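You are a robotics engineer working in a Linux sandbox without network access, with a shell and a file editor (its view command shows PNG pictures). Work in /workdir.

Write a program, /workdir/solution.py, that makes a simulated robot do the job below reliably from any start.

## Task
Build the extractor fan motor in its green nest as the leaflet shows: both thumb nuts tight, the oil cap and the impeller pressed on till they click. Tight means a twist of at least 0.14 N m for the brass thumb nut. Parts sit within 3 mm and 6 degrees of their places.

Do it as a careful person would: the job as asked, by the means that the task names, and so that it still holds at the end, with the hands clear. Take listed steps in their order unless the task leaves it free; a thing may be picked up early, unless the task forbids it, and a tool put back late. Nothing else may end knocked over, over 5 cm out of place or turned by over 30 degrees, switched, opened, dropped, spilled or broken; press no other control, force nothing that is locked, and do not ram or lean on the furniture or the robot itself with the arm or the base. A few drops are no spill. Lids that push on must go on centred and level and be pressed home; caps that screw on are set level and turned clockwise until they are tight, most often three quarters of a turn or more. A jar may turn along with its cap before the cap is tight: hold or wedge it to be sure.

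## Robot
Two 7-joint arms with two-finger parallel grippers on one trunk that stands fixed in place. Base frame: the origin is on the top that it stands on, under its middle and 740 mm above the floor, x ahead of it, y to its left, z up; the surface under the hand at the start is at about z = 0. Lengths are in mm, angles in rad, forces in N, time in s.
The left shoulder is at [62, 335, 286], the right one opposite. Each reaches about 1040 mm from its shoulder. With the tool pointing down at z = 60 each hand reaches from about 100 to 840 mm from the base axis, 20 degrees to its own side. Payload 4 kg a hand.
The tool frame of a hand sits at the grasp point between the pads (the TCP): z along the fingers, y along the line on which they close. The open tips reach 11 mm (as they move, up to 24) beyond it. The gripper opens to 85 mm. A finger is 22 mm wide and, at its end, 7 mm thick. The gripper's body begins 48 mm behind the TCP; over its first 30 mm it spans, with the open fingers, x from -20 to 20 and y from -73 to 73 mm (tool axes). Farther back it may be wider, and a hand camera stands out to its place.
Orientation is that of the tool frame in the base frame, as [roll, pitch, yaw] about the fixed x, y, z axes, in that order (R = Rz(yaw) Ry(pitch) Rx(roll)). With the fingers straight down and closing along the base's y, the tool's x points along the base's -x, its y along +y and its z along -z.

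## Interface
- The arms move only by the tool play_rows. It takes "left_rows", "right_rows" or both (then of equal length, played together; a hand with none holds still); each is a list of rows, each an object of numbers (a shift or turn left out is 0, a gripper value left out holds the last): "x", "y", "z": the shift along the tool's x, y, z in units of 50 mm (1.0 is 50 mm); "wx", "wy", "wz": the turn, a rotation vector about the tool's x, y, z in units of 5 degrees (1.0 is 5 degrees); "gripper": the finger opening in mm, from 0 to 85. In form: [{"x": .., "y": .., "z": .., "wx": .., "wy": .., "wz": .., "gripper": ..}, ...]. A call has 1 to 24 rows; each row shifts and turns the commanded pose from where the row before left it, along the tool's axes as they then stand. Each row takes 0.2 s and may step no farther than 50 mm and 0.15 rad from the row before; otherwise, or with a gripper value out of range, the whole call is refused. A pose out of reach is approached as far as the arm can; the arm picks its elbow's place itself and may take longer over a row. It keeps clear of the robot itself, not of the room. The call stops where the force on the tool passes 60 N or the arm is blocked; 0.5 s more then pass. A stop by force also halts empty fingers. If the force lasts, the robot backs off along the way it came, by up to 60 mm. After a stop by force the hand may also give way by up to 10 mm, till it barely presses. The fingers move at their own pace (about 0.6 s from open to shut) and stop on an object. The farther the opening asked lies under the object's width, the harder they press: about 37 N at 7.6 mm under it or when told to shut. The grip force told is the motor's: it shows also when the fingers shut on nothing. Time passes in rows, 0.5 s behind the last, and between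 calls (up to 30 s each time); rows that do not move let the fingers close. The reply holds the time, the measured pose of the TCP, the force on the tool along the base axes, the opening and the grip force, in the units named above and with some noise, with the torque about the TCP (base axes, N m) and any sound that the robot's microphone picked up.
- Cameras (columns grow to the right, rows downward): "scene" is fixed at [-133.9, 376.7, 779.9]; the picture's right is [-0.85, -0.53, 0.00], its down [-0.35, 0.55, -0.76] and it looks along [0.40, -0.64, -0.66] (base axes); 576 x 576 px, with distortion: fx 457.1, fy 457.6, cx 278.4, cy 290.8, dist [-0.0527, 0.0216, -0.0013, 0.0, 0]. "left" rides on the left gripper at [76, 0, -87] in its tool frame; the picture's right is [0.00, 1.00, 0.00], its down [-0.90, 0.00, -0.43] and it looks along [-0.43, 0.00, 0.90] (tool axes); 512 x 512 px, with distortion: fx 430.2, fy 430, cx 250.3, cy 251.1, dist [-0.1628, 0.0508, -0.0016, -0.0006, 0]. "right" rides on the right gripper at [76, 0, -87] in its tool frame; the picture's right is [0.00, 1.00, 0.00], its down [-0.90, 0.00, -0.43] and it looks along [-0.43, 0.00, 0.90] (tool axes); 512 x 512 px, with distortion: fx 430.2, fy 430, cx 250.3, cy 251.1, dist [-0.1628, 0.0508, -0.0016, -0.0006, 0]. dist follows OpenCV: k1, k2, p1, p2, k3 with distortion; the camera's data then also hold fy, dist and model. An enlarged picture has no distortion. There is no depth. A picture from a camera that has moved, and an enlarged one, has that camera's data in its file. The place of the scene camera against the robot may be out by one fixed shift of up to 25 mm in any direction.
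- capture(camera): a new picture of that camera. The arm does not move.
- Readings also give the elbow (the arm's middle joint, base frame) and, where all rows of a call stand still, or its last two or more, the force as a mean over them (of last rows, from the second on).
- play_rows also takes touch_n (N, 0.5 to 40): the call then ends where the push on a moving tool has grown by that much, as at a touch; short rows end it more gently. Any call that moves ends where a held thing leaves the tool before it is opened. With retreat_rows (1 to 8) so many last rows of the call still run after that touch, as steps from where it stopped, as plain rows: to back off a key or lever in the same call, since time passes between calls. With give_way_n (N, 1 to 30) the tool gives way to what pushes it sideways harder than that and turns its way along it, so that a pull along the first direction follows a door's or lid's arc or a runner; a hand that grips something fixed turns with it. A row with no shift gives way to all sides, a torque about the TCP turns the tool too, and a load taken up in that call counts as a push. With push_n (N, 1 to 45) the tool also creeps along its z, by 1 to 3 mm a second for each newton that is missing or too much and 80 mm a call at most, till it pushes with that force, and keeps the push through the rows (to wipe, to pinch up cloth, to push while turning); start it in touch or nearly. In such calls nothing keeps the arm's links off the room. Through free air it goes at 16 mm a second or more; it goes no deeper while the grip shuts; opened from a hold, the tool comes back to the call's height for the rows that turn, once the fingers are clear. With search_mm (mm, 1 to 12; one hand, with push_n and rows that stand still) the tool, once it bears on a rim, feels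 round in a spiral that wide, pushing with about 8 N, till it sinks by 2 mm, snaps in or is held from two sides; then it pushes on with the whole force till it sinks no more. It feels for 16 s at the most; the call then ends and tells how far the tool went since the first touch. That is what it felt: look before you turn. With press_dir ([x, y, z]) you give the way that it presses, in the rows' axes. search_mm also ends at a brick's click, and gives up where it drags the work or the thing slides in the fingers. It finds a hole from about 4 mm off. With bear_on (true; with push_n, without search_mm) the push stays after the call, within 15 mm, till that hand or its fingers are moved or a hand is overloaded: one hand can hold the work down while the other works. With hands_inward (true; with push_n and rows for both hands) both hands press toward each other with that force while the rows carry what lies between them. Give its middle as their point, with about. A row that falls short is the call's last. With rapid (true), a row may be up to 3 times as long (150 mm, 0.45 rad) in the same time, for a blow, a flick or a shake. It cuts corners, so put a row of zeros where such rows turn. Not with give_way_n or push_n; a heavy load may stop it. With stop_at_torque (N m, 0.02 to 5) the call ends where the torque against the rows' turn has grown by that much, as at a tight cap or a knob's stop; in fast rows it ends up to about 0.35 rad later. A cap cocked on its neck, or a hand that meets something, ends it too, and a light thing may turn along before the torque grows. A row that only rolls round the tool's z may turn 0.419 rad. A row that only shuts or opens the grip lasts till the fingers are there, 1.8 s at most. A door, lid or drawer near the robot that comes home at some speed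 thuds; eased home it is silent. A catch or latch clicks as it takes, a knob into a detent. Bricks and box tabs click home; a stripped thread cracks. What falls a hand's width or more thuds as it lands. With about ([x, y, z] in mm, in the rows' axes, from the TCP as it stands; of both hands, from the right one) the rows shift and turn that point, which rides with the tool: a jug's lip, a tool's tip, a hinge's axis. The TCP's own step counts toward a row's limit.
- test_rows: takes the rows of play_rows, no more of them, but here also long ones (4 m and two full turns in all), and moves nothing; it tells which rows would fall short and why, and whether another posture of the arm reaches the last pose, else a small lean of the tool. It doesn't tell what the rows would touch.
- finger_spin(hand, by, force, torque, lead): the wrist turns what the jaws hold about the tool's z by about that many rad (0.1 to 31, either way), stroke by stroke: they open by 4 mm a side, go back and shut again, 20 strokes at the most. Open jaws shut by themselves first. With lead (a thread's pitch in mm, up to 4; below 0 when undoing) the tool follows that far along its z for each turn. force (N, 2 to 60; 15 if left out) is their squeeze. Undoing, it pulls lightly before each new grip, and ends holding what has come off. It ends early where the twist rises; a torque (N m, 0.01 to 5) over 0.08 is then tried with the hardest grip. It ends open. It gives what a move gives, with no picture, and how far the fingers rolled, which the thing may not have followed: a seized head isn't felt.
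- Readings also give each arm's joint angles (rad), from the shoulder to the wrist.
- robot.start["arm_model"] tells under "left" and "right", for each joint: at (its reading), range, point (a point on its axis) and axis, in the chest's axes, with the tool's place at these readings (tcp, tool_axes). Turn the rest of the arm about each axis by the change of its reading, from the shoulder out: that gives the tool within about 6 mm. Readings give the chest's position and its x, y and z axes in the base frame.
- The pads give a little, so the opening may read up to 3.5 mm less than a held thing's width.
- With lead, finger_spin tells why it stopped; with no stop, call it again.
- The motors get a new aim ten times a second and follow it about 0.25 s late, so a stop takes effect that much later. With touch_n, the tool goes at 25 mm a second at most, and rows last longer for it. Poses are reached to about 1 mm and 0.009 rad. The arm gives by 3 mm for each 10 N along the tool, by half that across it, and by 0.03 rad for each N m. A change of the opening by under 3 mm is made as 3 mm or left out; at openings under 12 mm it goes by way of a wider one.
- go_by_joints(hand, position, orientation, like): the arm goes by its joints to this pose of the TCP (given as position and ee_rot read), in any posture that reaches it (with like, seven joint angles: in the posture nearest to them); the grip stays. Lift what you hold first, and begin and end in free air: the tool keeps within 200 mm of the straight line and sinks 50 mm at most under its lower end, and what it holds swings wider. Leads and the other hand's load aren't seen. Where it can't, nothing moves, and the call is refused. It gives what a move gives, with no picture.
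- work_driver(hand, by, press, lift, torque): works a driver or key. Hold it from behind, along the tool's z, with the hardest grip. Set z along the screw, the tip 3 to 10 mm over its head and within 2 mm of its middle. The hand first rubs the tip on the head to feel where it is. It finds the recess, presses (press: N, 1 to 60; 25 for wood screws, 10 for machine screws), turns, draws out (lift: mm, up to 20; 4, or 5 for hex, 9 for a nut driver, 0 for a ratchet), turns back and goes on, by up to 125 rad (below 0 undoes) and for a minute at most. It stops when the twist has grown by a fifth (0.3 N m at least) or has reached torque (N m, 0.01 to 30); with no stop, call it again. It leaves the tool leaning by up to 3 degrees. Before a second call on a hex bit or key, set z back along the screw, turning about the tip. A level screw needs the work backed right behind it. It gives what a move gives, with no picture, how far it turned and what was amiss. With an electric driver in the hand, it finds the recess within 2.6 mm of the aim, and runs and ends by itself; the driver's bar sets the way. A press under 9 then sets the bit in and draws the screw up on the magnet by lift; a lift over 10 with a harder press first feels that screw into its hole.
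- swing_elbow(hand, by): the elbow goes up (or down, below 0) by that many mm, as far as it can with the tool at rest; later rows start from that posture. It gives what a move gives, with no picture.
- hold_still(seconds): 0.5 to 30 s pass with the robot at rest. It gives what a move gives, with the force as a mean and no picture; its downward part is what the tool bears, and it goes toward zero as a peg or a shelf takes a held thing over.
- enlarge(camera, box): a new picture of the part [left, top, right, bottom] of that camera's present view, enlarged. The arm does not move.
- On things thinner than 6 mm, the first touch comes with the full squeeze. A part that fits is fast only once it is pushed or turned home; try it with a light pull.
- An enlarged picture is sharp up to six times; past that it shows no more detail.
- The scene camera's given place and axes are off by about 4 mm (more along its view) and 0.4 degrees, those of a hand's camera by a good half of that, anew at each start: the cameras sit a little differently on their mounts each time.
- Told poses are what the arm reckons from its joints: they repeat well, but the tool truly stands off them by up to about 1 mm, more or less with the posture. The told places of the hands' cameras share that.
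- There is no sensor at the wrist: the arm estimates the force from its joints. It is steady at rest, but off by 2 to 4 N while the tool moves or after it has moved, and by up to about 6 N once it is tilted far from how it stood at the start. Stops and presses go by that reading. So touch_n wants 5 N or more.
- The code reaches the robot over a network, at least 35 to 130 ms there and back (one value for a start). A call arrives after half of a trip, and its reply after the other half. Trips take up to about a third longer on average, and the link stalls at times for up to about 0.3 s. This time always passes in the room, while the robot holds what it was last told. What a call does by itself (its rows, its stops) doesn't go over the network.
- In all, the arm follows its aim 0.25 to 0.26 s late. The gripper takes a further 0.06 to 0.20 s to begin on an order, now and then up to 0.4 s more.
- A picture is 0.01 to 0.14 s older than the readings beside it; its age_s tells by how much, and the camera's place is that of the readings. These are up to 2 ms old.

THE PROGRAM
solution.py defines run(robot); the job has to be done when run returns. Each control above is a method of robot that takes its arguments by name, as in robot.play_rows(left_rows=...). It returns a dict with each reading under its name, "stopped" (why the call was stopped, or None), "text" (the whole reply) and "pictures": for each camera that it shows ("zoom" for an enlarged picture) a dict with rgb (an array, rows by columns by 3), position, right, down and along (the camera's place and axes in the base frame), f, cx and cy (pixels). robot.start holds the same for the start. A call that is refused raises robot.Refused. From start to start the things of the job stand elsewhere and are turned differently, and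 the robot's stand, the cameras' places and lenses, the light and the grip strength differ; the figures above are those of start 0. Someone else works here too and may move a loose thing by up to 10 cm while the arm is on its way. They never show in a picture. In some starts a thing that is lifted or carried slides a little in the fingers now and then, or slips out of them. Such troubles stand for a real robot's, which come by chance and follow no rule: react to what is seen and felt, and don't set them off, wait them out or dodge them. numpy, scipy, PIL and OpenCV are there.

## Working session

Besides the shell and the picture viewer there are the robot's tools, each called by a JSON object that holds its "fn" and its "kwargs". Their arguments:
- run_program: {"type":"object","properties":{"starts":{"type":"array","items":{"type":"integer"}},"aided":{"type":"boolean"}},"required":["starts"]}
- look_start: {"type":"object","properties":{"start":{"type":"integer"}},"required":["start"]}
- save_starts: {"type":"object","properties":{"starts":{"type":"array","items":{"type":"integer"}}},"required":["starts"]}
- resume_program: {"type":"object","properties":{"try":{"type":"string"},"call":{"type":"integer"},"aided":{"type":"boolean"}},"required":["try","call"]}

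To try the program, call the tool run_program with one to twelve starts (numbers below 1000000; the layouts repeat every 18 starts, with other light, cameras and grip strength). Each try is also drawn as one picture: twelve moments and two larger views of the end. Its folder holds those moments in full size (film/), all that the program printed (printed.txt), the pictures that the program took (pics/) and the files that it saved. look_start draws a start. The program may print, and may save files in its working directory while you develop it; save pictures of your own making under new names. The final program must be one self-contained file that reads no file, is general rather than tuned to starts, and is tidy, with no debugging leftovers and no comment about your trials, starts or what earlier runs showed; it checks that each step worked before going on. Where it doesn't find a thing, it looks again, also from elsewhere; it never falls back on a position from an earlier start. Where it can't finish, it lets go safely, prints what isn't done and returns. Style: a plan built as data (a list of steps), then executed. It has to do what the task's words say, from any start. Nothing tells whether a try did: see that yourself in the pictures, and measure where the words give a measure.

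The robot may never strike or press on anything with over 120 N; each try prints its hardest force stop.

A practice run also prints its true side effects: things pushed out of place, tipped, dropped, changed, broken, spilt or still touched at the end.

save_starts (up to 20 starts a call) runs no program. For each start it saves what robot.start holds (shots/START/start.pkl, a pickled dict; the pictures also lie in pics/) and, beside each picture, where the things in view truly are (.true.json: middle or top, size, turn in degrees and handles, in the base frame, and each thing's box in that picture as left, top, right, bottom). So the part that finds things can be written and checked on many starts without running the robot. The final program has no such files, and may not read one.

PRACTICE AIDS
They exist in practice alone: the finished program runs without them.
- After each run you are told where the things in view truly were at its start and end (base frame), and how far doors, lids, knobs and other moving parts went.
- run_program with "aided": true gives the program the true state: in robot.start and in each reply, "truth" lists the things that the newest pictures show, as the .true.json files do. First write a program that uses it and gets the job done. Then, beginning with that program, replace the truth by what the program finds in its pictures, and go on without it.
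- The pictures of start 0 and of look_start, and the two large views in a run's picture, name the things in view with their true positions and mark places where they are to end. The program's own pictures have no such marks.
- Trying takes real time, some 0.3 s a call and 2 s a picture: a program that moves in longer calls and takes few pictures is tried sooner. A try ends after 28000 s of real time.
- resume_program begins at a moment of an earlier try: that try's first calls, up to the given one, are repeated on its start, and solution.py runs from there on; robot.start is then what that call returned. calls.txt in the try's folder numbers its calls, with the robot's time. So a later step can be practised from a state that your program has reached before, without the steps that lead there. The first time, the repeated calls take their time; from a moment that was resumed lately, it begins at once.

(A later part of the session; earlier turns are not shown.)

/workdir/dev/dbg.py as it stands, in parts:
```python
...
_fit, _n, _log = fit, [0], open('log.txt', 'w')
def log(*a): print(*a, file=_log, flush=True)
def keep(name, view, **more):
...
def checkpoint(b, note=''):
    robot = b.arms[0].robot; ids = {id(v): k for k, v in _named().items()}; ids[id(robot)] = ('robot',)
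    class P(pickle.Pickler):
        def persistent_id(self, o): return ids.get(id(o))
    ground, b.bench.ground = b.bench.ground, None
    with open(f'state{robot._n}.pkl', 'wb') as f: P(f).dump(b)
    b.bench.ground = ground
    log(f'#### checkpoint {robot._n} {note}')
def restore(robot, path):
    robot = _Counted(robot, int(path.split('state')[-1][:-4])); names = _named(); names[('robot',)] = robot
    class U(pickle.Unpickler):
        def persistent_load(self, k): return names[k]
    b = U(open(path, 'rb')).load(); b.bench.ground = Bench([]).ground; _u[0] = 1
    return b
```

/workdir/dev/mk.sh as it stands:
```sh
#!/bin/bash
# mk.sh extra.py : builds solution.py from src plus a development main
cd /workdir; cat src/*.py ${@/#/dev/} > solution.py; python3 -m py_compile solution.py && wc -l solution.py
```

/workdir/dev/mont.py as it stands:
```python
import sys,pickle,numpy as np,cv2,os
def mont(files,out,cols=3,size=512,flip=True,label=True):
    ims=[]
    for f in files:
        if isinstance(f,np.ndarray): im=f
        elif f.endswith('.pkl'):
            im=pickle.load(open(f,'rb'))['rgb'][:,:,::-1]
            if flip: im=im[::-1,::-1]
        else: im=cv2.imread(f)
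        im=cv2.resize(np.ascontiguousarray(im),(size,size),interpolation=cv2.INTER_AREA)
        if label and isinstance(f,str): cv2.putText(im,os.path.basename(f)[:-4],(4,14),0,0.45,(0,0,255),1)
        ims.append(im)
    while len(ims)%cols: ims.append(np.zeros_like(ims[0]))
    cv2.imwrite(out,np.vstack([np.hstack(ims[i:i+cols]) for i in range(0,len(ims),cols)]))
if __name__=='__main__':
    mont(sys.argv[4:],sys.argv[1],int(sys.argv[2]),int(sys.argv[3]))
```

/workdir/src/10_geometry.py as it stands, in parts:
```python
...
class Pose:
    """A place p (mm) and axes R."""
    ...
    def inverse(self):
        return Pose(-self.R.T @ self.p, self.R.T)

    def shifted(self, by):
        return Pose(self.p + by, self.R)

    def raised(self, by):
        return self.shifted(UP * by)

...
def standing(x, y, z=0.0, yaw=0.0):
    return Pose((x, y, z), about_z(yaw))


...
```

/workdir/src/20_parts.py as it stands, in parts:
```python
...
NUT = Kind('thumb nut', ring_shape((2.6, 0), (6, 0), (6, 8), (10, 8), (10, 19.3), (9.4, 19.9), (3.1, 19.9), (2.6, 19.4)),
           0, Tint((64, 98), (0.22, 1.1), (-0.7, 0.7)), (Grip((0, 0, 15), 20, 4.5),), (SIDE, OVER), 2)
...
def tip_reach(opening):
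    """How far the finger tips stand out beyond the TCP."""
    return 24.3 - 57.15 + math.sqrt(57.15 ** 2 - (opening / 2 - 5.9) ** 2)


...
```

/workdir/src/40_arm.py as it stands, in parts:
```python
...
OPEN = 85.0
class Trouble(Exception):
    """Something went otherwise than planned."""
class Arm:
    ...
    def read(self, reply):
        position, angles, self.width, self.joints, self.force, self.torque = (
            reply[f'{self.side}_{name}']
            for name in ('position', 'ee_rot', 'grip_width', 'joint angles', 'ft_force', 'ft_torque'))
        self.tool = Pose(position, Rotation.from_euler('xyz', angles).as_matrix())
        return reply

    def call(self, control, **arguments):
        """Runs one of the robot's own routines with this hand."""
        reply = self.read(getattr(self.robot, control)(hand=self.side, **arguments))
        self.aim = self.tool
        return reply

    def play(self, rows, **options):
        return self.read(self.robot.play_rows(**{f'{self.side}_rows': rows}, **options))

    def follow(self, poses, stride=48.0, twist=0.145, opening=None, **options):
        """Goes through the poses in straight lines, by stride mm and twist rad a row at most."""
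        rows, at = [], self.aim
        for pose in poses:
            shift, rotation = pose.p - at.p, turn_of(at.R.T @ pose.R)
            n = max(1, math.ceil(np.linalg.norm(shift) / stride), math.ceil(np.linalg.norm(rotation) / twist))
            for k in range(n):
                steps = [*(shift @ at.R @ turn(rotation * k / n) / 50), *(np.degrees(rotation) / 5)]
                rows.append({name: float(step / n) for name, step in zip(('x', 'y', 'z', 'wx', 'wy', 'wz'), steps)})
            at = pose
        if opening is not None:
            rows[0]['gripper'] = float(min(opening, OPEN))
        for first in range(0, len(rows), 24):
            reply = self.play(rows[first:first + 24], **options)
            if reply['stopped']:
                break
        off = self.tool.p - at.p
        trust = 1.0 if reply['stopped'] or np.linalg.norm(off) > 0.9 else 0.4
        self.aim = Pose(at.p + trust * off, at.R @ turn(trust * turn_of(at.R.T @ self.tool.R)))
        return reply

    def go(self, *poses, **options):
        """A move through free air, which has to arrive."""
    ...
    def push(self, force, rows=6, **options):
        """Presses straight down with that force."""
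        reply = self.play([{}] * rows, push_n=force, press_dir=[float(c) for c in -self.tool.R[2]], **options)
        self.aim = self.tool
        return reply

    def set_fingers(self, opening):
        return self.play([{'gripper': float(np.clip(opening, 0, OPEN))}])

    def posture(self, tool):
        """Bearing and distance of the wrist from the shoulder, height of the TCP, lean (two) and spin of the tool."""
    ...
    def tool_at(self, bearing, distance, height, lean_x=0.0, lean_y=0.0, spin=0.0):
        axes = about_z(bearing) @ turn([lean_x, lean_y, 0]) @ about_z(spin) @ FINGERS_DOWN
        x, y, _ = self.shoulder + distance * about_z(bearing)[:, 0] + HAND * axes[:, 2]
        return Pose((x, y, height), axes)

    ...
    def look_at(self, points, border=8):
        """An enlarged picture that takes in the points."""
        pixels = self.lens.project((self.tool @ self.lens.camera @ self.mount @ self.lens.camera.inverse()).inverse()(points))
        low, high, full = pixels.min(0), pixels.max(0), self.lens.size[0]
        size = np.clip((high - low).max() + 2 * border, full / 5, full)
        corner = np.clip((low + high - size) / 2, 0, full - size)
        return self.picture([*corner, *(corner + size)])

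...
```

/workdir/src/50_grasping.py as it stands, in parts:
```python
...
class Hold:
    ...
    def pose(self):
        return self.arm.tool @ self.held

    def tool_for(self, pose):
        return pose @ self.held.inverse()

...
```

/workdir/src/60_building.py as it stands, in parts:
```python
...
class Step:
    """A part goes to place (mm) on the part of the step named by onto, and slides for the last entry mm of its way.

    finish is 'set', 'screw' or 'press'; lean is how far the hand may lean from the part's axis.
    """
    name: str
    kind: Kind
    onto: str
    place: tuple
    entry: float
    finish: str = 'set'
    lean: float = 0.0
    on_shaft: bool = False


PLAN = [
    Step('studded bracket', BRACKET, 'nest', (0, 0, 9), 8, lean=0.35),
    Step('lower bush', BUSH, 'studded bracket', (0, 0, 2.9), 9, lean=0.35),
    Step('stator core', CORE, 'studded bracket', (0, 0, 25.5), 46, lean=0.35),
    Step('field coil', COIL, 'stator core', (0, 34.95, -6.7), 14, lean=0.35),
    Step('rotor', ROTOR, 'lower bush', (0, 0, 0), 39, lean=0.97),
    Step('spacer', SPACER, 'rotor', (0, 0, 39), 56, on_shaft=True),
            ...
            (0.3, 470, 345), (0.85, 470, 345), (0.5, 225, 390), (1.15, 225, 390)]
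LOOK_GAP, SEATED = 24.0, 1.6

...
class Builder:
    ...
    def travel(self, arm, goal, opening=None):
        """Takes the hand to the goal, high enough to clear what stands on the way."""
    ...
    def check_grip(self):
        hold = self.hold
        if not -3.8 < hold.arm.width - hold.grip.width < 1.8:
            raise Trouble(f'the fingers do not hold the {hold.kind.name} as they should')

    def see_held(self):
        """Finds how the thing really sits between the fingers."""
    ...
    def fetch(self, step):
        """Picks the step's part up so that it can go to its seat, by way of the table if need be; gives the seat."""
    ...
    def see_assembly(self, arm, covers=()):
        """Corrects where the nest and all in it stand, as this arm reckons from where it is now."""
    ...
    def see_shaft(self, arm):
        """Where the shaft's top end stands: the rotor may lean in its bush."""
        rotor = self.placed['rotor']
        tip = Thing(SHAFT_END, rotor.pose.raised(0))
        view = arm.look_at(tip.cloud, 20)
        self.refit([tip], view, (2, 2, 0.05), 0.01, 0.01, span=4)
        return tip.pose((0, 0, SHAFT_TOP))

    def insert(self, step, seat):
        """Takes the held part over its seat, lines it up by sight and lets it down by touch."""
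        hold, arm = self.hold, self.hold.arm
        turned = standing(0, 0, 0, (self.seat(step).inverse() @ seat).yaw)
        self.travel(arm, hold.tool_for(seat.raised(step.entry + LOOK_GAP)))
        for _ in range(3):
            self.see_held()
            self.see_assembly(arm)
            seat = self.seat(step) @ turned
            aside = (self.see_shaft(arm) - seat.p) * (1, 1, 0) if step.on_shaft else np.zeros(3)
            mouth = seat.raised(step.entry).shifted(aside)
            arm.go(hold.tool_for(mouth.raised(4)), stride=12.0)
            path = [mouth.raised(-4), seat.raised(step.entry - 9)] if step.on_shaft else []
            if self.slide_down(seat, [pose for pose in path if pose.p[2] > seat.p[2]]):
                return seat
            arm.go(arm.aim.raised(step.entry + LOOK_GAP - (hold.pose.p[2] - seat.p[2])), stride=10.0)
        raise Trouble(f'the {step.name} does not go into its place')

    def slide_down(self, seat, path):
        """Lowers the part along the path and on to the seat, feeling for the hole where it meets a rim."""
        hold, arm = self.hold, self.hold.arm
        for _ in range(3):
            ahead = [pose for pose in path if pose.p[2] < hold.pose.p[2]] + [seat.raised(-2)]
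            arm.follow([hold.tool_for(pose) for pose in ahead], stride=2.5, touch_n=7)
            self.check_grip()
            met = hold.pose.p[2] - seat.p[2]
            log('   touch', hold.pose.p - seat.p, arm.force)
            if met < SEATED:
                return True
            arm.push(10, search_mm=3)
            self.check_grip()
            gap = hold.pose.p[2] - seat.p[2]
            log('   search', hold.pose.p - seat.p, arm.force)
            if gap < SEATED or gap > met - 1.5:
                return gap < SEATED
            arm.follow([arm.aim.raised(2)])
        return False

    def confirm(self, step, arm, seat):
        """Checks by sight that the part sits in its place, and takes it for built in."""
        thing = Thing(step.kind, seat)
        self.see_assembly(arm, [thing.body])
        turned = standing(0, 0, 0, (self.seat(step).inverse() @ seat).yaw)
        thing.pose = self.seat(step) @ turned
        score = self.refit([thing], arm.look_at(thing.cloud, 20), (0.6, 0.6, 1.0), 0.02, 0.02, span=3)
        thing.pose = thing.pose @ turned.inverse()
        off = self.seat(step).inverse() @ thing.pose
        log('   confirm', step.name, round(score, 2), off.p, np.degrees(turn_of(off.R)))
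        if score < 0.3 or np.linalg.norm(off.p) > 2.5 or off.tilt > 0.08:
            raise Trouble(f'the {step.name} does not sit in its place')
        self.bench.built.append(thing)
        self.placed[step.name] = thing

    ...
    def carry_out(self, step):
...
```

```bash
cd /workdir && cat > dev/e9.py <<'EOF'
def run(robot):
    b = restore(robot, '/workdir/runs/015_start14/state105.pkl'); a = b.arms[0]
    a.go(a.aim.raised(120)); a.call('hold_still', seconds=1)
    def mv(d, n, tail=0, **o):
        p = a.tool.p; v = np.array(d, float) @ a.tool.R / 50 / n
        a.play([dict(x=float(v[0]), y=float(v[1]), z=float(v[2]))] * n + [{}] * tail, **o)
        return a.tool.p - p - d
    for s, n, o in [(1.5,1,{}),(2,1,{}),(3,1,{}),(4,1,{}),(6,1,{}),(9,1,{}),(2,2,{}),(2,1,dict(touch_n=7)),(4,1,dict(touch_n=7)),(6,1,dict(touch_n=7)),(9,1,dict(touch_n=7)),(2.5,3,dict(touch_n=7))]:
        top = a.tool; mv((0,0,-8),1)
        e = np.cumsum([mv((0, 0, -s*n), n, **o) for k in range(10)], axis=0)
        print(s, n, o, 'sd', e.std(0), 'step sd', np.diff(e,axis=0).std(0), 'drift', e[-1])
        if s in (2,6) and n==1: print('   x', e[:,0], 'y', e[:,1])
        mv(top.p - a.tool.p, 3)
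EOF
dev/mk.sh dbg.py e9.py
```

```text
1607 solution.py
```

{"fn": "resume_program", "kwargs": {"try": "015_start14", "call": 105, "aided": true}}

```text
start 14: the program ran to its end; ended at 280 s after 146 calls; force stops 0; side effects: none; picture: runs/017_start14/film.png
truly, at the start (base frame, mm): studded bracket middle [193.0, -346.0, 36.0], turned -41.0 degrees; bronze bush middle [291.0, -135.0, 9.0], turned -47.0 degrees; stator core middle [307.0, 5.0, 8.0], turned 72.0 degrees; field coil middle [186.0, -55.0, 17.0], turned -169.0 degrees; small cage rotor middle [266.0, -225.0, 48.0], turned 153.0 degrees; shaft spacer middle [251.0, -268.0, 5.0], turned 82.0 degrees; bridge bracket middle [171.0, -236.0, 14.0], turned 160.0 degrees; bronze bush middle [404.0, -16.0, 9.0], turned -55.0 degrees; felt oil ring middle [507.0, -260.0, 4.0], turned -17.0 degrees; brass thumb nut middle [420.0, -360.0, 10.0], turned 143.0 degrees; brass thumb nut middle [509.0, -218.0, 10.0], turned 95.0 degrees; oil cap middle [347.0, -368.0, 10.0], turned -3.0 degrees; impeller middle [486.0, -19.0, 12.0], turned -180.0 degrees; domed wire guard middle [405.0, 177.0, 30.0], turned -90.0 degrees; rotor block middle [520.0, -155.0, 10.0], turned -90.0 degrees; centre cap middle [250.0, 120.0, 10.0], turned -90.0 degrees
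truly, at the end (base frame, mm): studded bracket middle [375.0, -205.0, 46.0], turned -90.0 degrees; bronze bush middle [291.0, -135.0, 9.0], turned -47.0 degrees; stator core middle [387.0, -205.0, 44.0], turned -90.0 degrees; field coil middle [415.0, -205.0, 46.0], turned -90.0 degrees; small cage rotor middle [266.0, -225.0, 48.0], turned 153.0 degrees; shaft spacer middle [251.0, -268.0, 5.0], turned 82.0 degrees; bridge bracket middle [171.0, -236.0, 14.0], turned 160.0 degrees; bronze bush middle [375.0, -205.0, 22.0], turned -25.0 degrees; felt oil ring middle [507.0, -260.0, 4.0], turned -17.0 degrees; brass thumb nut middle [420.0, -360.0, 10.0], turned 143.0 degrees; brass thumb nut middle [509.0, -218.0, 10.0], turned 95.0 degrees; oil cap middle [347.0, -368.0, 10.0], turned -3.0 degrees; impeller middle [486.0, -19.0, 12.0], turned -180.0 degrees; rotor block middle [520.0, -155.0, 10.0], turned -90.0 degrees; extractor motor leaflet middle [684.0, -134.0, 133.0], turned -85.0 degrees; push-on retainer middle [250.0, 335.0, 8.0], turned -90.0 degrees
1.5 1 {} sd [0.31 0.1  0.2 ] step sd [0.18 0.17 0.33] drift [0.9 0.2 0. ]
2 1 {} sd [0.2  0.18 0.28] step sd [0.24 0.25 0.44] drift [0.5 0.3 0.5]
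   x [0.  0.2 0.1 0.1 0.3 0.4 0.  0.1 0.6 0.5] y [0.1 0.  0.2 0.  0.1 0.  0.  0.  0.6 0.3]
3 1 {} sd [0.21 0.32 0.28] step sd [0.34 0.48 0.45] drift [ 0.1 -0.3 -0.2]
4 1 {} sd [0.13 0.1  0.32] step sd [0.22 0.13 0.43] drift [-0.4  0.1 -0.8]
6 1 {} sd [0.25 0.21 0.26] step sd [0.34 0.26 0.42] drift [-0.1  0.3 -0.5]
   x [ 0.2  0.2  0.3  0.3  0.3  0.2  0.2  0.4 -0.5 -0.1] y [ 0.1  0.4  0.5  0.3 -0.2  0.1 -0.1  0.   0.3  0.3]
9 1 {} sd [0.2  0.39 0.3 ] step sd [0.21 0.34 0.47] drift [ 0.2 -0.3  0. ]
2 2 {} sd [0.29 0.22 0.34] step sd [0.28 0.12 0.51] drift [0.9 0.4 0.8]
2 1 {'touch_n': 7} sd [0.12 0.12 0.33] step sd [0.16 0.16 0.5 ] drift [ 0.   0.1 -0.9]
   x [-0.3 -0.1  0.1 -0.1  0.1 -0.1 -0.2 -0.1  0.   0. ] y [ 0.   0.1  0.1  0.1 -0.2  0.  -0.2 -0.1 -0.1  0.1]
4 1 {'touch_n': 7} sd [0.3  0.38 0.3 ] step sd [0.36 0.4  0.45] drift [-0.4 -0.3 -0.1]
6 1 {'touch_n': 7} sd [0.38 0.25 0.22] step sd [0.58 0.36 0.37] drift [0.4 0.  0.2]
   x [-0.3  0.3  0.   0.   0.3 -0.9 -0.2 -0.3 -0.4  0.4] y [ 0.   0.1  0.1  0.   0.2  0.5  0.6 -0.3  0.1  0. ]
9 1 {'touch_n': 7} sd [0.22 0.26 0.2 ] step sd [0.25 0.32 0.3 ] drift [ 0.2  0.6 -0.2]
2.5 3 {'touch_n': 7} sd [0.47 0.44 0.19] step sd [0.29 0.28 0.24] drift [ 1.1 -1.   0.2]
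```

```bash
cd /workdir && python3 - <<'EOF'
p='/workdir/src/60_building.py'; s=open(p).read()
i=s.index("    def insert(self"); j=s.index("    def confirm(self")
s=s[:i]+'''    def insert(self, step, seat):
        """Takes the held part over its seat, lines it up by sight and lets it down by touch."""
        hold, arm = self.hold, self.hold.arm
        turned = standing(0, 0, 0, (self.seat(step).inverse() @ seat).yaw)
        self.travel(arm, hold.tool_for(seat.raised(step.entry + LOOK_GAP)))
        for _ in range(3):
            for gaps in ([9], [6.5, 4.5, 2.5]):
                self.see_held()
                self.see_assembly(arm)
                seat = self.seat(step) @ turned
                if step.on_shaft and len(gaps) == 1:
                    aside = (self.see_shaft(arm) - seat.p) * (1, 1, 0)
                mouth = seat.raised(step.entry).shifted(aside if step.on_shaft else 0)
                for gap in gaps:
                    arm.go(hold.tool_for(mouth.raised(gap)), stride=12.0)
            log('   hover', hold.pose.p - mouth.p)
            path = [mouth.raised(-4), seat.raised(step.entry - 9)] if step.on_shaft else []
            if self.slide_down(seat, [pose for pose in path if pose.p[2] > seat.p[2]], step.short):
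                return seat
            arm.go(arm.aim.raised(step.entry + LOOK_GAP - (hold.pose.p[2] - seat.p[2])), stride=10.0)
        raise Trouble(f'the {step.name} does not go into its place')

    def slide_down(self, seat, path, short):
        """Lowers the part along the path till it is at most short of the seat; on a rim it feels for the hole."""
        hold, arm = self.hold, self.hold.arm

        def gap():
            self.check_grip()
            log('   gap', hold.pose.p - seat.p, arm.force)
            return hold.pose.p[2] - seat.p[2]

        for _ in range(4):
            ahead = [pose for pose in path if pose.p[2] < hold.pose.p[2] - 1] + [seat.raised(-4)]
            arm.follow([hold.tool_for(pose) for pose in ahead], stride=2.5, touch_n=7)
            met = gap()
            for options in ({}, {'search_mm': 3}):
                if gap() > max(short, met - 2):
                    arm.push(10, **options)
            if not short < gap() < met - 2:
                return gap() <= short
            arm.follow([arm.aim.raised(1.5)])
        return False

'''+s[j:]
s=s.replace("    on_shaft: bool = False\n","    on_shaft: bool = False\n    short: float = 3.0\n")
s=s.replace("LOOK_GAP, SEATED = 24.0, 1.6","LOOK_GAP = 24.0")
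s=s.replace("(0, 0, 0), 39, lean=0.97","(0, 0, 1.6), 37, lean=0.97").replace("(0, 0, 2.9), 9","(0, 0, 3.4), 8.5")
open(p,'w').write(s)
p='/workdir/src/40_arm.py'; s=open(p).read()
s=s.replace("""            rows[0]['gripper'] = float(min(opening, OPEN))
""","""            rows[0]['gripper'] = float(min(opening, OPEN))
        if np.linalg.norm(at.p - self.aim.p) > 12 and not options:
            rows += [{}] * 2
""")
s=s.replace("""        trust = 1.0 if reply['stopped'] or np.linalg.norm(off) > 0.9 else 0.4""","""        trust = 1.0 if reply['stopped'] or np.linalg.norm(off) > 1.2 else 0.55""")
open(p,'w').write(s)
p='/workdir/dev/dbg.py'; s=open(p).read()
s=s.replace("def log(*a): print(*a, file=_log, flush=True)","""_last = ['']
def log(*a):
    line = ' '.join(map(str, a))
    if line != _last[0]: print(line, file=_log, flush=True)
    _last[0] = line""")
open(p,'w').write(s)
EOF
cat > dev/e9.py <<'EOF'
def run(robot):
    b = restore(robot, '/workdir/runs/015_start14/state105.pkl')
    for step in PLAN[4:7]:
        checkpoint(b, step.name)
        b.carry_out(step)
    checkpoint(b, 'end')
EOF
cat > dev/lg.sh <<'EOF'
#!/bin/bash
# lg.sh RUN : the run's log, short
cat /workdir/runs/$1_start*/log.txt | grep -v "see_closely\|see_assembly" | cut -c1-150 | sed 's/ (\(right\|left\) hand): the force on the tool changed by as much as was asked/ touch/; s/  */ /g; s/\[ /[/g; s/ \]/]/g'
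EOF
chmod +x dev/lg.sh; dev/mk.sh dbg.py e9.py
```

```text
1612 solution.py
```

{"fn": "resume_program", "kwargs": {"try": "015_start14", "call": 105, "aided": true}}

```text
start 14: the program ran to its end; ended at 247 s after 78 calls; force stops 0; side effects: none; picture: runs/018_start14/film.png
truly, at the start (base frame, mm): studded bracket middle [193.0, -346.0, 36.0], turned -41.0 degrees; bronze bush middle [291.0, -135.0, 9.0], turned -47.0 degrees; stator core middle [307.0, 5.0, 8.0], turned 72.0 degrees; field coil middle [186.0, -55.0, 17.0], turned -169.0 degrees; small cage rotor middle [266.0, -225.0, 48.0], turned 153.0 degrees; shaft spacer middle [251.0, -268.0, 5.0], turned 82.0 degrees; bridge bracket middle [171.0, -236.0, 14.0], turned 160.0 degrees; bronze bush middle [404.0, -16.0, 9.0], turned -55.0 degrees; felt oil ring middle [507.0, -260.0, 4.0], turned -17.0 degrees; brass thumb nut middle [420.0, -360.0, 10.0], turned 143.0 degrees; brass thumb nut middle [509.0, -218.0, 10.0], turned 95.0 degrees; oil cap middle [347.0, -368.0, 10.0], turned -3.0 degrees; impeller middle [486.0, -19.0, 12.0], turned -180.0 degrees; domed wire guard middle [405.0, 177.0, 30.0], turned -90.0 degrees; rotor block middle [520.0, -155.0, 10.0], turned -90.0 degrees; centre cap middle [250.0, 120.0, 10.0], turned -90.0 degrees
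truly, at the end (base frame, mm): studded bracket middle [375.0, -205.0, 46.0], turned -90.0 degrees; bronze bush middle [291.0, -135.0, 9.0], turned -47.0 degrees; stator core middle [387.0, -205.0, 44.0], turned -90.0 degrees; field coil middle [416.0, -205.0, 46.0], turned -90.0 degrees; small cage rotor middle [375.0, -205.0, 64.0], turned 131.0 degrees; shaft spacer middle [376.0, -205.0, 60.0], turned 66.0 degrees; bridge bracket middle [374.0, -205.0, 66.0], turned -90.0 degrees; felt oil ring middle [507.0, -260.0, 4.0], turned -17.0 degrees; brass thumb nut middle [420.0, -360.0, 10.0], turned 143.0 degrees; brass thumb nut middle [509.0, -218.0, 10.0], turned 95.0 degrees; oil cap middle [347.0, -368.0, 10.0], turned -3.0 degrees; impeller middle [486.0, -19.0, 12.0], turned -180.0 degrees; rotor block middle [520.0, -155.0, 10.0], turned -90.0 degrees; extractor motor leaflet middle [684.0, -134.0, 133.0], turned -85.0 degrees; centre cap middle [250.0, 120.0, 10.0], turned -90.0 degrees; domed wire guard middle [405.0, 177.0, 30.0], turned -90.0 degrees
```

```bash
cd /workdir && dev/lg.sh 018; head -3 runs/018_start14/calls.txt; tail -2 runs/018_start14/calls.txt
```

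```text
#### checkpoint 105 rotor
pick rotor at [268. -225. 47.] tilt 0 right lean 10 w 6 open 18 [2s]
insert rotor [11s]
 fit003 see_held rotor score 0.68 moved [-0.69 0.61 -0.1] turned [-0.76 0.25 -0.07] at [377.04 -206. 77.24]
 fit006 see_held rotor score 0.64 moved [0.12 -0.55 -0.2] turned [0.16 0.06 0.01] at [377.33 -205.2 62.44]
 hover [0.34 0.14 2.46]
 t=170.1 row 18 touch
 gap [-0.08 0.49 0.56] [0.2, -0.9, 0.4]
confirm rotor [30s]
 fit011 confirm rotor score 0.73 moved [-0.36 0.58 0.73] turned [-0.21 0.09 -0.] at [377.23 -205.29 16.82]
 confirm rotor 0.73 [-0.4 -0.43 0.73] [-0.09 -0.21 -0.]
#### checkpoint 128 spacer
pick shaft spacer at [253. -269. 3.] tilt 0 left lean 0 w 12 open 24 [34s]
insert spacer [49s]
 fit014 see_held shaft spacer score 0.54 moved [-1.42 -0.5 0.92] turned [-0.36 0.89 0.01] at [376.12 -205.92 137.07]
 fit017 see_shaft shaft end score 0.85 moved [-0.1 -0.14 -0.] turned [-0.04 -0.07 0.] at [374.26 -205.39 17.38]
 fit018 see_held shaft spacer score 0.52 moved [-0.1 0.28 -0.16] turned [0.01 -0. 0.] at [373.95 -205.48 121.09]
 hover [0.11 -0.29 2.06]
 gap [0.56 0.24 -0.24] [-1.0, 0.8, 4.4]
confirm spacer [80s]
 fit023 confirm shaft spacer score 0.79 moved [0.35 0.19 0.05] turned [0.11 -0.08 -0.01] at [374.5 -204.66 56.32]
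 confirm spacer 0.79 [-0.2 0.36 0.05] [0.08 0.11 -0.01]
#### checkpoint 157 bridge bracket
pick bridge bracket at [172. -237. 12.] tilt 0 left lean 10 w 23.6 open 35.6 [83s]
insert bridge bracket [93s]
 fit026 see_held bridge bracket score 0.68 moved [-2.06 1.77 1.27] turned [-0.34 -1.12 0.23] at [372.45 -203.17 121.11]
 fit029 see_shaft shaft end score 0.00 moved [0. 0. 0.] turned [0. 0. -0.] at [373.61 -204.18 17.4]
 fit030 see_held bridge bracket score 0.68 moved [0.41 0.15 0.03] turned [-0.08 -0.04 -0.01] at [373.43 -203.95 105.18]
 hover [0.36 -0.05 2.9]
 gap [-0.97 -0.35 0.17] [-0.8, 0.8, 3.2]
confirm bridge bracket [118s]
 fit035 confirm bridge bracket score 0.69 moved [-0.9 -0.25 0.2] turned [-0.12 0.11 0.02] at [372.76 -204.61 53.67]
 confirm bridge bracket 0.69 [0.28 -0.93 0.2] [-0.11 -0.12 0.02]
#### checkpoint 183 end
1 5.4 s play_rows
2 6.2 s play_rows
3 6.3 s enlarge
182 246.3 s enlarge
183 246.6 s enlarge
```

```bash
cd /workdir && sed -i "s/(0, 0, 1.6), 37, lean=0.97/(0, 0, 2.3), 36.5, lean=0.97/" src/60_building.py && cat > dev/e9.py <<'EOF'
def brief(r, side):
    keep = [l for l in r['text'].splitlines() if not l.startswith(('left', 'right_elbow', 'right_joint', 'right joints', 'chest') if side == 'right' else ('right', 'left_elbow', 'left_joint', 'left joints', 'chest'))]
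    print(' | '.join(keep))
def run(robot):
    b = restore(robot, '/workdir/runs/018_start14/state183.pkl')
    step = PLAN[7]; step.short = 13
    seat = b.insert(step, b.fetch(step)); h = b.hold; a = h.arm
    checkpoint(b, 'on stud')
    print('gap', h.pose.p - seat.p, 'spin', a.posture(a.tool)[5], 'tool yaw', a.tool.yaw)
    a.look_at(h.pose(NUT.shape.cloud), 60)
    for k in range(2):
        brief(a.call('finger_spin', by=12.0, force=15, torque=0.2, lead=0.8), a.side)
        print('gap', h.pose.p - seat.p)
        a.look_at(h.pose(NUT.shape.cloud), 60)
EOF
dev/mk.sh dbg.py e9.py
```

```text
1620 solution.py
```

{"fn": "resume_program", "kwargs": {"try": "018_start14", "call": 183, "aided": true}}

```text
start 14: the program ran to its end; ended at 384 s after 26 calls; force stops 0; side effects: none; picture: runs/019_start14/film.png
truly, at the start (base frame, mm): studded bracket middle [193.0, -346.0, 36.0], turned -41.0 degrees; bronze bush middle [291.0, -135.0, 9.0], turned -47.0 degrees; stator core middle [307.0, 5.0, 8.0], turned 72.0 degrees; field coil middle [186.0, -55.0, 17.0], turned -169.0 degrees; small cage rotor middle [266.0, -225.0, 48.0], turned 153.0 degrees; shaft spacer middle [251.0, -268.0, 5.0], turned 82.0 degrees; bridge bracket middle [171.0, -236.0, 14.0], turned 160.0 degrees; bronze bush middle [404.0, -16.0, 9.0], turned -55.0 degrees; felt oil ring middle [507.0, -260.0, 4.0], turned -17.0 degrees; brass thumb nut middle [420.0, -360.0, 10.0], turned 143.0 degrees; brass thumb nut middle [509.0, -218.0, 10.0], turned 95.0 degrees; oil cap middle [347.0, -368.0, 10.0], turned -3.0 degrees; impeller middle [486.0, -19.0, 12.0], turned -180.0 degrees; domed wire guard middle [405.0, 177.0, 30.0], turned -90.0 degrees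; rotor block middle [520.0, -155.0, 10.0], turned -90.0 degrees; centre cap middle [250.0, 120.0, 10.0], turned -90.0 degrees
truly, at the end (base frame, mm): studded bracket middle [375.0, -205.0, 46.0], turned -91.0 degrees; bronze bush middle [291.0, -135.0, 9.0], turned -47.0 degrees; stator core middle [387.0, -205.0, 44.0], turned -90.0 degrees; field coil middle [416.0, -206.0, 46.0], turned -90.0 degrees; small cage rotor middle [375.0, -205.0, 64.0], turned 130.0 degrees; bridge bracket middle [375.0, -205.0, 66.0], turned -90.0 degrees; felt oil ring middle [507.0, -260.0, 4.0], turned -17.0 degrees; brass thumb nut middle [420.0, -360.0, 10.0], turned 143.0 degrees; brass thumb nut middle [375.0, -237.0, 83.0], turned 170.0 degrees; oil cap middle [347.0, -368.0, 10.0], turned -3.0 degrees; impeller middle [486.0, -19.0, 12.0], turned -180.0 degrees; rotor block middle [520.0, -155.0, 10.0], turned -90.0 degrees; extractor motor leaflet middle [684.0, -134.0, 133.0], turned -85.0 degrees; push-on retainer middle [250.0, 335.0, 8.0], turned -90.0 degrees; steel clamp disc middle [250.0, 465.0, 6.0], turned -90.0 degrees; push-on retainer middle [250.0, 288.0, 8.0], turned -90.0 degrees
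gap [0.14 0.41 5.81] spin 1.0138377278062658 tool yaw 2.5052136187137
t: 325.3 | right_position: [375.4, -236.8, 112.3] | right_ee_rot: [3.114, 0.01, -1.272] | right_ft_force: [0.1, -1.8, -0.2] | right_mean force: [0.09, -1.96, -0.09] | right_ft_torque: [0.31, 0.04, -0.2] | right_grip_width: 29.5 | right_gripper_force: 0.1 | fingers rolled: 12.008 | strokes: 5
gap [-3.44 -0.65  4.37]
t: 383.7 | right_position: [375.1, -236.9, 112.5] | right_ee_rot: [3.124, 0.025, -0.714] | right_ft_force: [1.0, -0.2, -0.3] | right_mean force: [0.9, -0.19, -0.24] | right_ft_torque: [-0.07, 0.13, -0.09] | right_grip_width: 29.5 | right_gripper_force: 0.1 | fingers rolled: 12.008 | strokes: 6
gap [-3.71 -1.47  4.57]
```

```bash
cd /workdir && dev/lg.sh 019; ls runs/019_start14/pics | tail -6; python3 dev/mont.py tmp/m.png 3 480 $(ls runs/019_start14/pics/*.png | tail -3)
```

```text
pick thumb nut at [511. -219. 10.] tilt 0 right lean 0 w 20 open 32 [96s]
insert first thumb nut [112s]
 fit003 see_held thumb nut score 0.53 moved [0.68 -0.47 -1.] turned [0.06 -1.35 0.] at [373.44 -236.41 106.05]
 fit006 see_held thumb nut score 0.53 moved [0.16 -0.51 -0.43] turned [0.01 0.17 0.01] at [376.5 -236.41 91.71]
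 hover [0.44 0.31 2.91]
 t=277.4 row 5 touch
 gap [0.14 0.41 5.81] [0.3, -0.9, 0.1]
#### checkpoint 204 on stud
239_zoom.json
239_zoom.png
242_zoom.json
242_zoom.png
245_zoom.json
245_zoom.png
```

View /workdir/tmp/m.png

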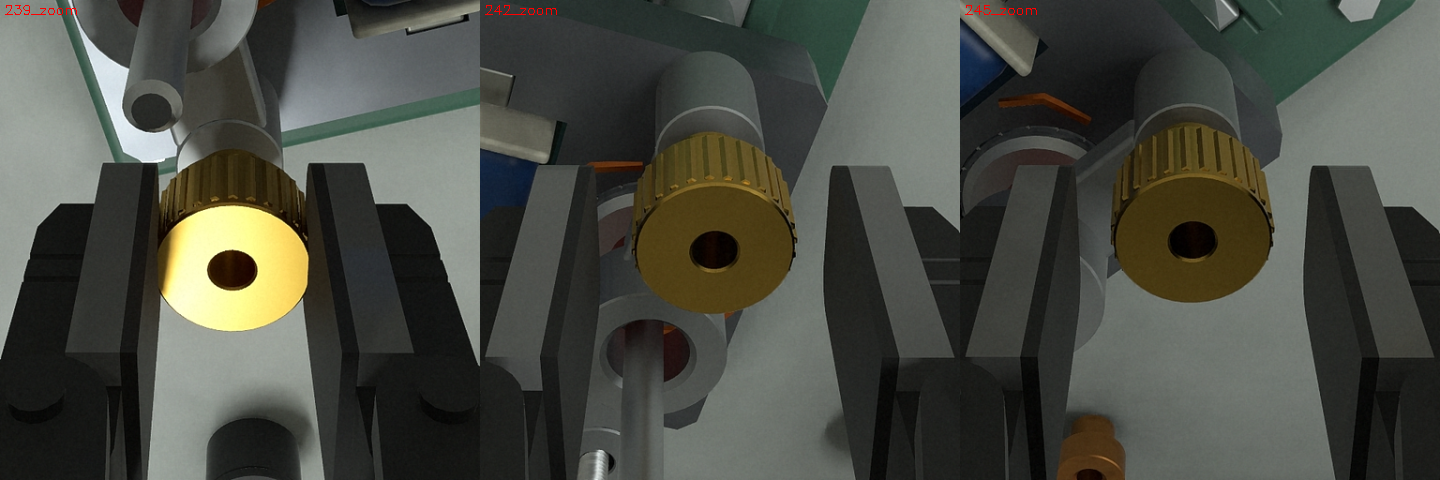

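```bash
cd /workdir && cat > dev/brief.py <<'EOF'
def brief(r, side):
    keep = [l for l in r['text'].splitlines() if not l.startswith(('left', 'right_elbow', 'right_joint', 'right joints', 'chest') if side == 'right' else ('right', 'left_elbow', 'left_joint', 'left joints', 'chest'))]
    print(' | '.join(keep).replace(side + '_', ''), f'[{time.time()-_t0:.0f}s]')
def tru(a, name, near):
    r = a.robot.capture(camera=a.side)
    return [{k: v for k, v in t.items() if k not in ('box', 'size', 'name', 'foot_top_z')} for t in r['truth'] if name in t['name'] and np.linalg.norm(np.subtract(t['centre'], near)[:2]) < 15]
EOF
cat > dev/e9.py <<'EOF'
def run(robot):
    b = restore(robot, '/workdir/runs/019_start14/state204.pkl'); h = b.hold; a = h.arm
    step = PLAN[7]; seat = b.seat(step); nut = h.pose
    print(time.time() - _t0, a.robot.start['t'], tru(a, 'nut', nut.p))
    a.set_fingers(27)
    s = a.posture(a.tool)
    def at(spin, z):
        t = a.tool_at(s[0], s[1], z, 0, 0, spin); return Pose([*nut.p[:2], z], t.R)
    z = nut.p[2] + 10.5 + tip_reach(20)
    a.go(at(s[5], z)); 
    def roll(by): 
        n = math.ceil(abs(by) / 0.41); return [{'wz': math.degrees(by / n) / 5}] * n
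    a.play(roll(-(2.25 - s[5]))); print(a.joints, a.tool.p - nut.p)
    for k in range(8):
        r = a.play([{'gripper': 17.5}] + roll(4.5) , stop_at_torque=0.12)
        print(k, r['t'], r['stopped'], a.tool.p - nut.p, a.joints[6], a.width, r[a.side + '_gripper_force'], a.force, a.torque, f'[{time.time()-_t0:.0f}s]')
        if r['stopped']: break
        r = a.play([{'gripper': 26}] + roll(-4.5) + [{'z': 0.75 / 50}])
        print('   ', r['t'], r['stopped'], a.tool.p - nut.p, a.torque, tru(a, 'nut', nut.p))
    brief(a.call('finger_spin', by=6.0, force=15, torque=0.22, lead=1.0), a.side)
    print(tru(a, 'nut', nut.p))
    a.look_at(h.pose(NUT.shape.cloud), 60)
EOF
dev/mk.sh dbg.py brief.py e9.py
```

```text
1634 solution.py
```

{"fn": "resume_program", "kwargs": {"try": "019_start14", "call": 204, "aided": true}}

```text
start 14: the program ran to its end; ended at 359 s after 27 calls; force stops 0; side effects: none; picture: runs/020_start14/film.png
truly, at the start (base frame, mm): studded bracket middle [193.0, -346.0, 36.0], turned -41.0 degrees; bronze bush middle [291.0, -135.0, 9.0], turned -47.0 degrees; stator core middle [307.0, 5.0, 8.0], turned 72.0 degrees; field coil middle [186.0, -55.0, 17.0], turned -169.0 degrees; small cage rotor middle [266.0, -225.0, 48.0], turned 153.0 degrees; shaft spacer middle [251.0, -268.0, 5.0], turned 82.0 degrees; bridge bracket middle [171.0, -236.0, 14.0], turned 160.0 degrees; bronze bush middle [404.0, -16.0, 9.0], turned -55.0 degrees; felt oil ring middle [507.0, -260.0, 4.0], turned -17.0 degrees; brass thumb nut middle [420.0, -360.0, 10.0], turned 143.0 degrees; brass thumb nut middle [509.0, -218.0, 10.0], turned 95.0 degrees; oil cap middle [347.0, -368.0, 10.0], turned -3.0 degrees; impeller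 middle [486.0, -19.0, 12.0], turned -180.0 degrees; domed wire guard middle [405.0, 177.0, 30.0], turned -90.0 degrees; rotor block middle [520.0, -155.0, 10.0], turned -90.0 degrees; centre cap middle [250.0, 120.0, 10.0], turned -90.0 degrees
truly, at the end (base frame, mm): studded bracket middle [375.0, -205.0, 46.0], turned -90.0 degrees; bronze bush middle [291.0, -135.0, 9.0], turned -47.0 degrees; stator core middle [388.0, -204.0, 44.0], turned -90.0 degrees; field coil middle [416.0, -204.0, 46.0], turned -90.0 degrees; small cage rotor middle [375.0, -205.0, 64.0], turned 131.0 degrees; shaft spacer middle [375.0, -205.0, 60.0], turned 66.0 degrees; bridge bracket middle [375.0, -204.0, 66.0], turned -90.0 degrees; felt oil ring middle [507.0, -260.0, 4.0], turned -17.0 degrees; brass thumb nut middle [420.0, -360.0, 10.0], turned 143.0 degrees; brass thumb nut middle [375.0, -237.0, 82.0], turned 97.0 degrees; oil cap middle [347.0, -368.0, 10.0], turned -3.0 degrees; impeller middle [486.0, -19.0, 12.0], turned -180.0 degrees; rotor block middle [520.0, -155.0, 10.0], turned -90.0 degrees; extractor motor leaflet middle [684.0, -134.0, 133.0], turned -85.0 degrees; push-on retainer middle [250.0, 335.0, 8.0], turned -90.0 degrees; steel clamp disc middle [250.0, 465.0, 6.0], turned -90.0 degrees
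24.124589681625366 277.4 [{'centre': [375.0, -237.0, 86.0], 'yaw': 101.0, 'tilt': 0}]
[-0.403, 0.562, -0.951, 2.142, 0.672, 0.771, 1.562] [-0.02 -0.78 34.28]
0 287.7 None [ 0.48  0.42 34.88] -1.098 19.2 4.6 [-1.6, -1.4, 1.1] [0.17, -0.03, -0.17] [37s]
    291.8 None [ 0.68 -0.58 33.98] [0.1, 0.1, -0.02] [{'centre': [375.0, -237.0, 85.0], 'yaw': -142.0, 'tilt': 0}]
1 295.9 None [ 0.78  0.52 34.28] -1.086 19.2 6.5 [-1.5, -4.2, -0.4] [0.09, 0.01, -0.11] [48s]
    300.0 None [-0.02 -0.58 32.98] [0.07, -0.15, -0.03] [{'centre': [375.0, -237.0, 85.0], 'yaw': -22.0, 'tilt': 0}]
2 304.1 None [ 1.38  0.52 34.18] -1.063 19.7 6.6 [-0.9, -3.9, -0.8] [-0.04, 0.07, -0.11] [58s]
    308.3 None [ 0.38 -0.18 31.98] [0.07, 0.06, -0.08] [{'centre': [375.0, -237.0, 84.0], 'yaw': 98.0, 'tilt': 0}]
3 313.4 None [ 1.28 -0.18 33.18] -1.038 19.7 6.8 [-2.4, -5.4, 0.9] [0.22, 0.01, -0.04] [72s]
    317.9 None [ 0.28  0.22 31.48] [0.28, 0.0, -0.07] [{'centre': [375.0, -237.0, 84.0], 'yaw': -142.0, 'tilt': 0}]
4 322.6 None [ 0.58 -0.38 31.58] -1.183 19.7 6.7 [-1.9, -4.0, -0.4] [0.01, -0.06, -0.09] [85s]
    326.9 None [-0.02 -0.48 30.08] [0.28, 0.12, -0.03] [{'centre': [375.0, -237.0, 83.0], 'yaw': -22.0, 'tilt': 0}]
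5 331.0 None [ 0.68 -0.18 30.88] -1.145 19.7 7.1 [-1.5, -3.6, -1.1] [-0.09, -0.18, -0.12] [99s]
    335.2 None [ 0.28 -0.18 29.88] [0.13, 0.15, -0.17] [{'centre': [375.0, -237.0, 83.0], 'yaw': 99.0, 'tilt': 0}]
6 336.7 stopped in row 3 (right hand): the torque grew by the amount asked; the commanded pose is now the measured one [-1.22 -0.28 28.78] 0.918 19.7 7.4 [-1.2, -1.2, 0.4] [0.11, -0.09, -0.08] [107s]
t: 358.8 | position: [375.2, -236.6, 106.0] | ee_rot: [3.135, 0.002, -0.517] | ft_force: [0.3, -0.6, 0.3] | mean force: [0.32, -0.7, 0.37] | ft_torque: [0.07, 0.07, -0.14] | grip_width: 29.5 | gripper_force: 0.0 | fingers rolled: 6.004 | strokes: 3 [143s]
[{'centre': [375.0, -237.0, 82.0], 'yaw': 97.0, 'tilt': 0}]
```

```bash
cd /workdir && tail -1 runs/020_start14/calls.txt && cat > dev/e9.py <<'EOF'
def run(robot):
    b = restore(robot, '/workdir/runs/019_start14/state204.pkl'); h = b.hold; a = h.arm
    nut = h.pose; a.read(robot.start); a.aim = a.tool
    def roll(by, step=0.41): 
        n = math.ceil(abs(by) / step); return [{'wz': math.degrees(by / n) / 5}] * n
    def show(tag, r):
        t = tru(a, 'nut', nut.p)[0]
        print(tag, r['stopped'], 'j7', a.joints[6], 'F', r[a.side + '_gripper_force'], 'Tz', a.torque[2], t['centre'][2], t['yaw'], [l for l in r['text'].splitlines() if 'heard' in l])
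    r = a.play(roll(a.joints[6] - 1.5)); show('start', r)
    for k in range(2):
        brief(a.call('finger_spin', by=5.0, force=15, torque=0.2, lead=0.8), a.side)
        show('spin', a.call('hold_still', seconds=0.5))
    for g in (17.5, 16, 14.5, 12):
        a.play([{'gripper': 26}] + roll(a.joints[6] - 1.5))
        show(f'grip {g}', a.play([{'gripper': g}] + [{}] * 3))
        show('  0.3', a.play(roll(0.3, 0.05) + [{}] * 4))
        show('  1.0', a.play(roll(0.7, 0.1) + [{}] * 4))
EOF
dev/mk.sh dbg.py brief.py e9.py
```

```text
231 359.0 s enlarge
1629 solution.py
```

{"fn": "resume_program", "kwargs": {"try": "020_start14", "call": 231, "aided": true}}

```text
start 14: the program ran to its end; ended at 444 s after 36 calls; force stops 0; side effects: pole nut is still touched; picture: runs/021_start14/film.png
truly, at the start (base frame, mm): studded bracket middle [193.0, -346.0, 36.0], turned -41.0 degrees; bronze bush middle [291.0, -135.0, 9.0], turned -47.0 degrees; stator core middle [307.0, 5.0, 8.0], turned 72.0 degrees; field coil middle [186.0, -55.0, 17.0], turned -169.0 degrees; small cage rotor middle [266.0, -225.0, 48.0], turned 153.0 degrees; shaft spacer middle [251.0, -268.0, 5.0], turned 82.0 degrees; bridge bracket middle [171.0, -236.0, 14.0], turned 160.0 degrees; bronze bush middle [404.0, -16.0, 9.0], turned -55.0 degrees; felt oil ring middle [507.0, -260.0, 4.0], turned -17.0 degrees; brass thumb nut middle [420.0, -360.0, 10.0], turned 143.0 degrees; brass thumb nut middle [509.0, -218.0, 10.0], turned 95.0 degrees; oil cap middle [347.0, -368.0, 10.0], turned -3.0 degrees; impeller middle [486.0, -19.0, 12.0], turned -180.0 degrees; domed wire guard middle [405.0, 177.0, 30.0], turned -90.0 degrees; rotor block middle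 [520.0, -155.0, 10.0], turned -90.0 degrees; centre cap middle [250.0, 120.0, 10.0], turned -90.0 degrees
truly, at the end (base frame, mm): studded bracket middle [375.0, -205.0, 46.0], turned -91.0 degrees; bronze bush middle [291.0, -135.0, 9.0], turned -47.0 degrees; stator core middle [388.0, -205.0, 44.0], turned -90.0 degrees; field coil middle [416.0, -205.0, 46.0], turned -90.0 degrees; small cage rotor middle [375.0, -205.0, 64.0], turned 130.0 degrees; shaft spacer middle [375.0, -205.0, 60.0], turned 66.0 degrees; bridge bracket middle [375.0, -205.0, 65.0], turned -90.0 degrees; felt oil ring middle [507.0, -260.0, 4.0], turned -17.0 degrees; brass thumb nut middle [420.0, -360.0, 10.0], turned 143.0 degrees; brass thumb nut middle [375.0, -237.0, 81.0], turned 64.0 degrees; oil cap middle [347.0, -368.0, 10.0], turned -3.0 degrees; impeller middle [486.0, -19.0, 12.0], turned -180.0 degrees; rotor block middle [520.0, -155.0, 10.0], turned -90.0 degrees; extractor motor leaflet middle [684.0, -134.0, 133.0], turned -85.0 degrees; push-on retainer middle [250.0, 335.0, 8.0], turned -90.0 degrees; steel clamp disc middle [250.0, 465.0, 6.0], turned -90.0 degrees
start None j7 0.578 F 0.0 Tz -0.02 82.0 97.0 []
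t: 372.7 | position: [373.8, -236.3, 105.6] | ee_rot: [-3.135, -0.003, -3.073] | ft_force: [1.2, -0.9, -0.5] | mean force: [1.01, -0.96, -0.29] | ft_torque: [0.1, 0.16, -0.04] | grip_width: 30.7 | gripper_force: 0.1 | fingers rolled: 4.992 | strokes: 2 [153s]
spin None j7 -2.981 F 0.0 Tz -0.05 81.0 171.0 []
t: 401.2 | position: [374.0, -236.0, 105.3] | ee_rot: [-3.142, -0.007, -1.422] | ft_force: [1.1, -1.3, -0.1] | mean force: [1.3, -1.09, -0.24] | ft_torque: [0.22, 0.14, -0.06] | grip_width: 30.5 | gripper_force: 0.1 | fingers rolled: 1.641 | strokes: 3 | stopped: the twist at the wrist rose to the torque asked for [197s]
spin None j7 -1.262 F 0.1 Tz -0.06 81.0 69.0 []
grip 17.5 None j7 -0.012 F 6.0 Tz -0.11 81.0 68.0 []
  0.3 None j7 -0.253 F 6.0 Tz -0.09 81.0 68.0 []
  1.0 None j7 -0.836 F 6.3 Tz -0.01 81.0 68.0 []
grip 16 None j7 1.129 F 11.6 Tz 0.0 81.0 68.0 []
  0.3 None j7 0.866 F 11.8 Tz -0.06 81.0 68.0 []
  1.0 None j7 0.246 F 10.9 Tz -0.02 81.0 68.0 []
grip 14.5 None j7 1.302 F 15.7 Tz -0.14 81.0 68.0 []
  0.3 None j7 1.025 F 16.4 Tz -0.06 81.0 67.0 []
  1.0 None j7 0.38 F 15.9 Tz -0.02 81.0 67.0 []
grip 12 None j7 1.401 F 26.0 Tz 0.0 81.0 67.0 []
  0.3 None j7 1.124 F 24.5 Tz -0.06 81.0 66.0 []
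  1.0 None j7 0.475 F 24.9 Tz -0.01 81.0 64.0 []
```

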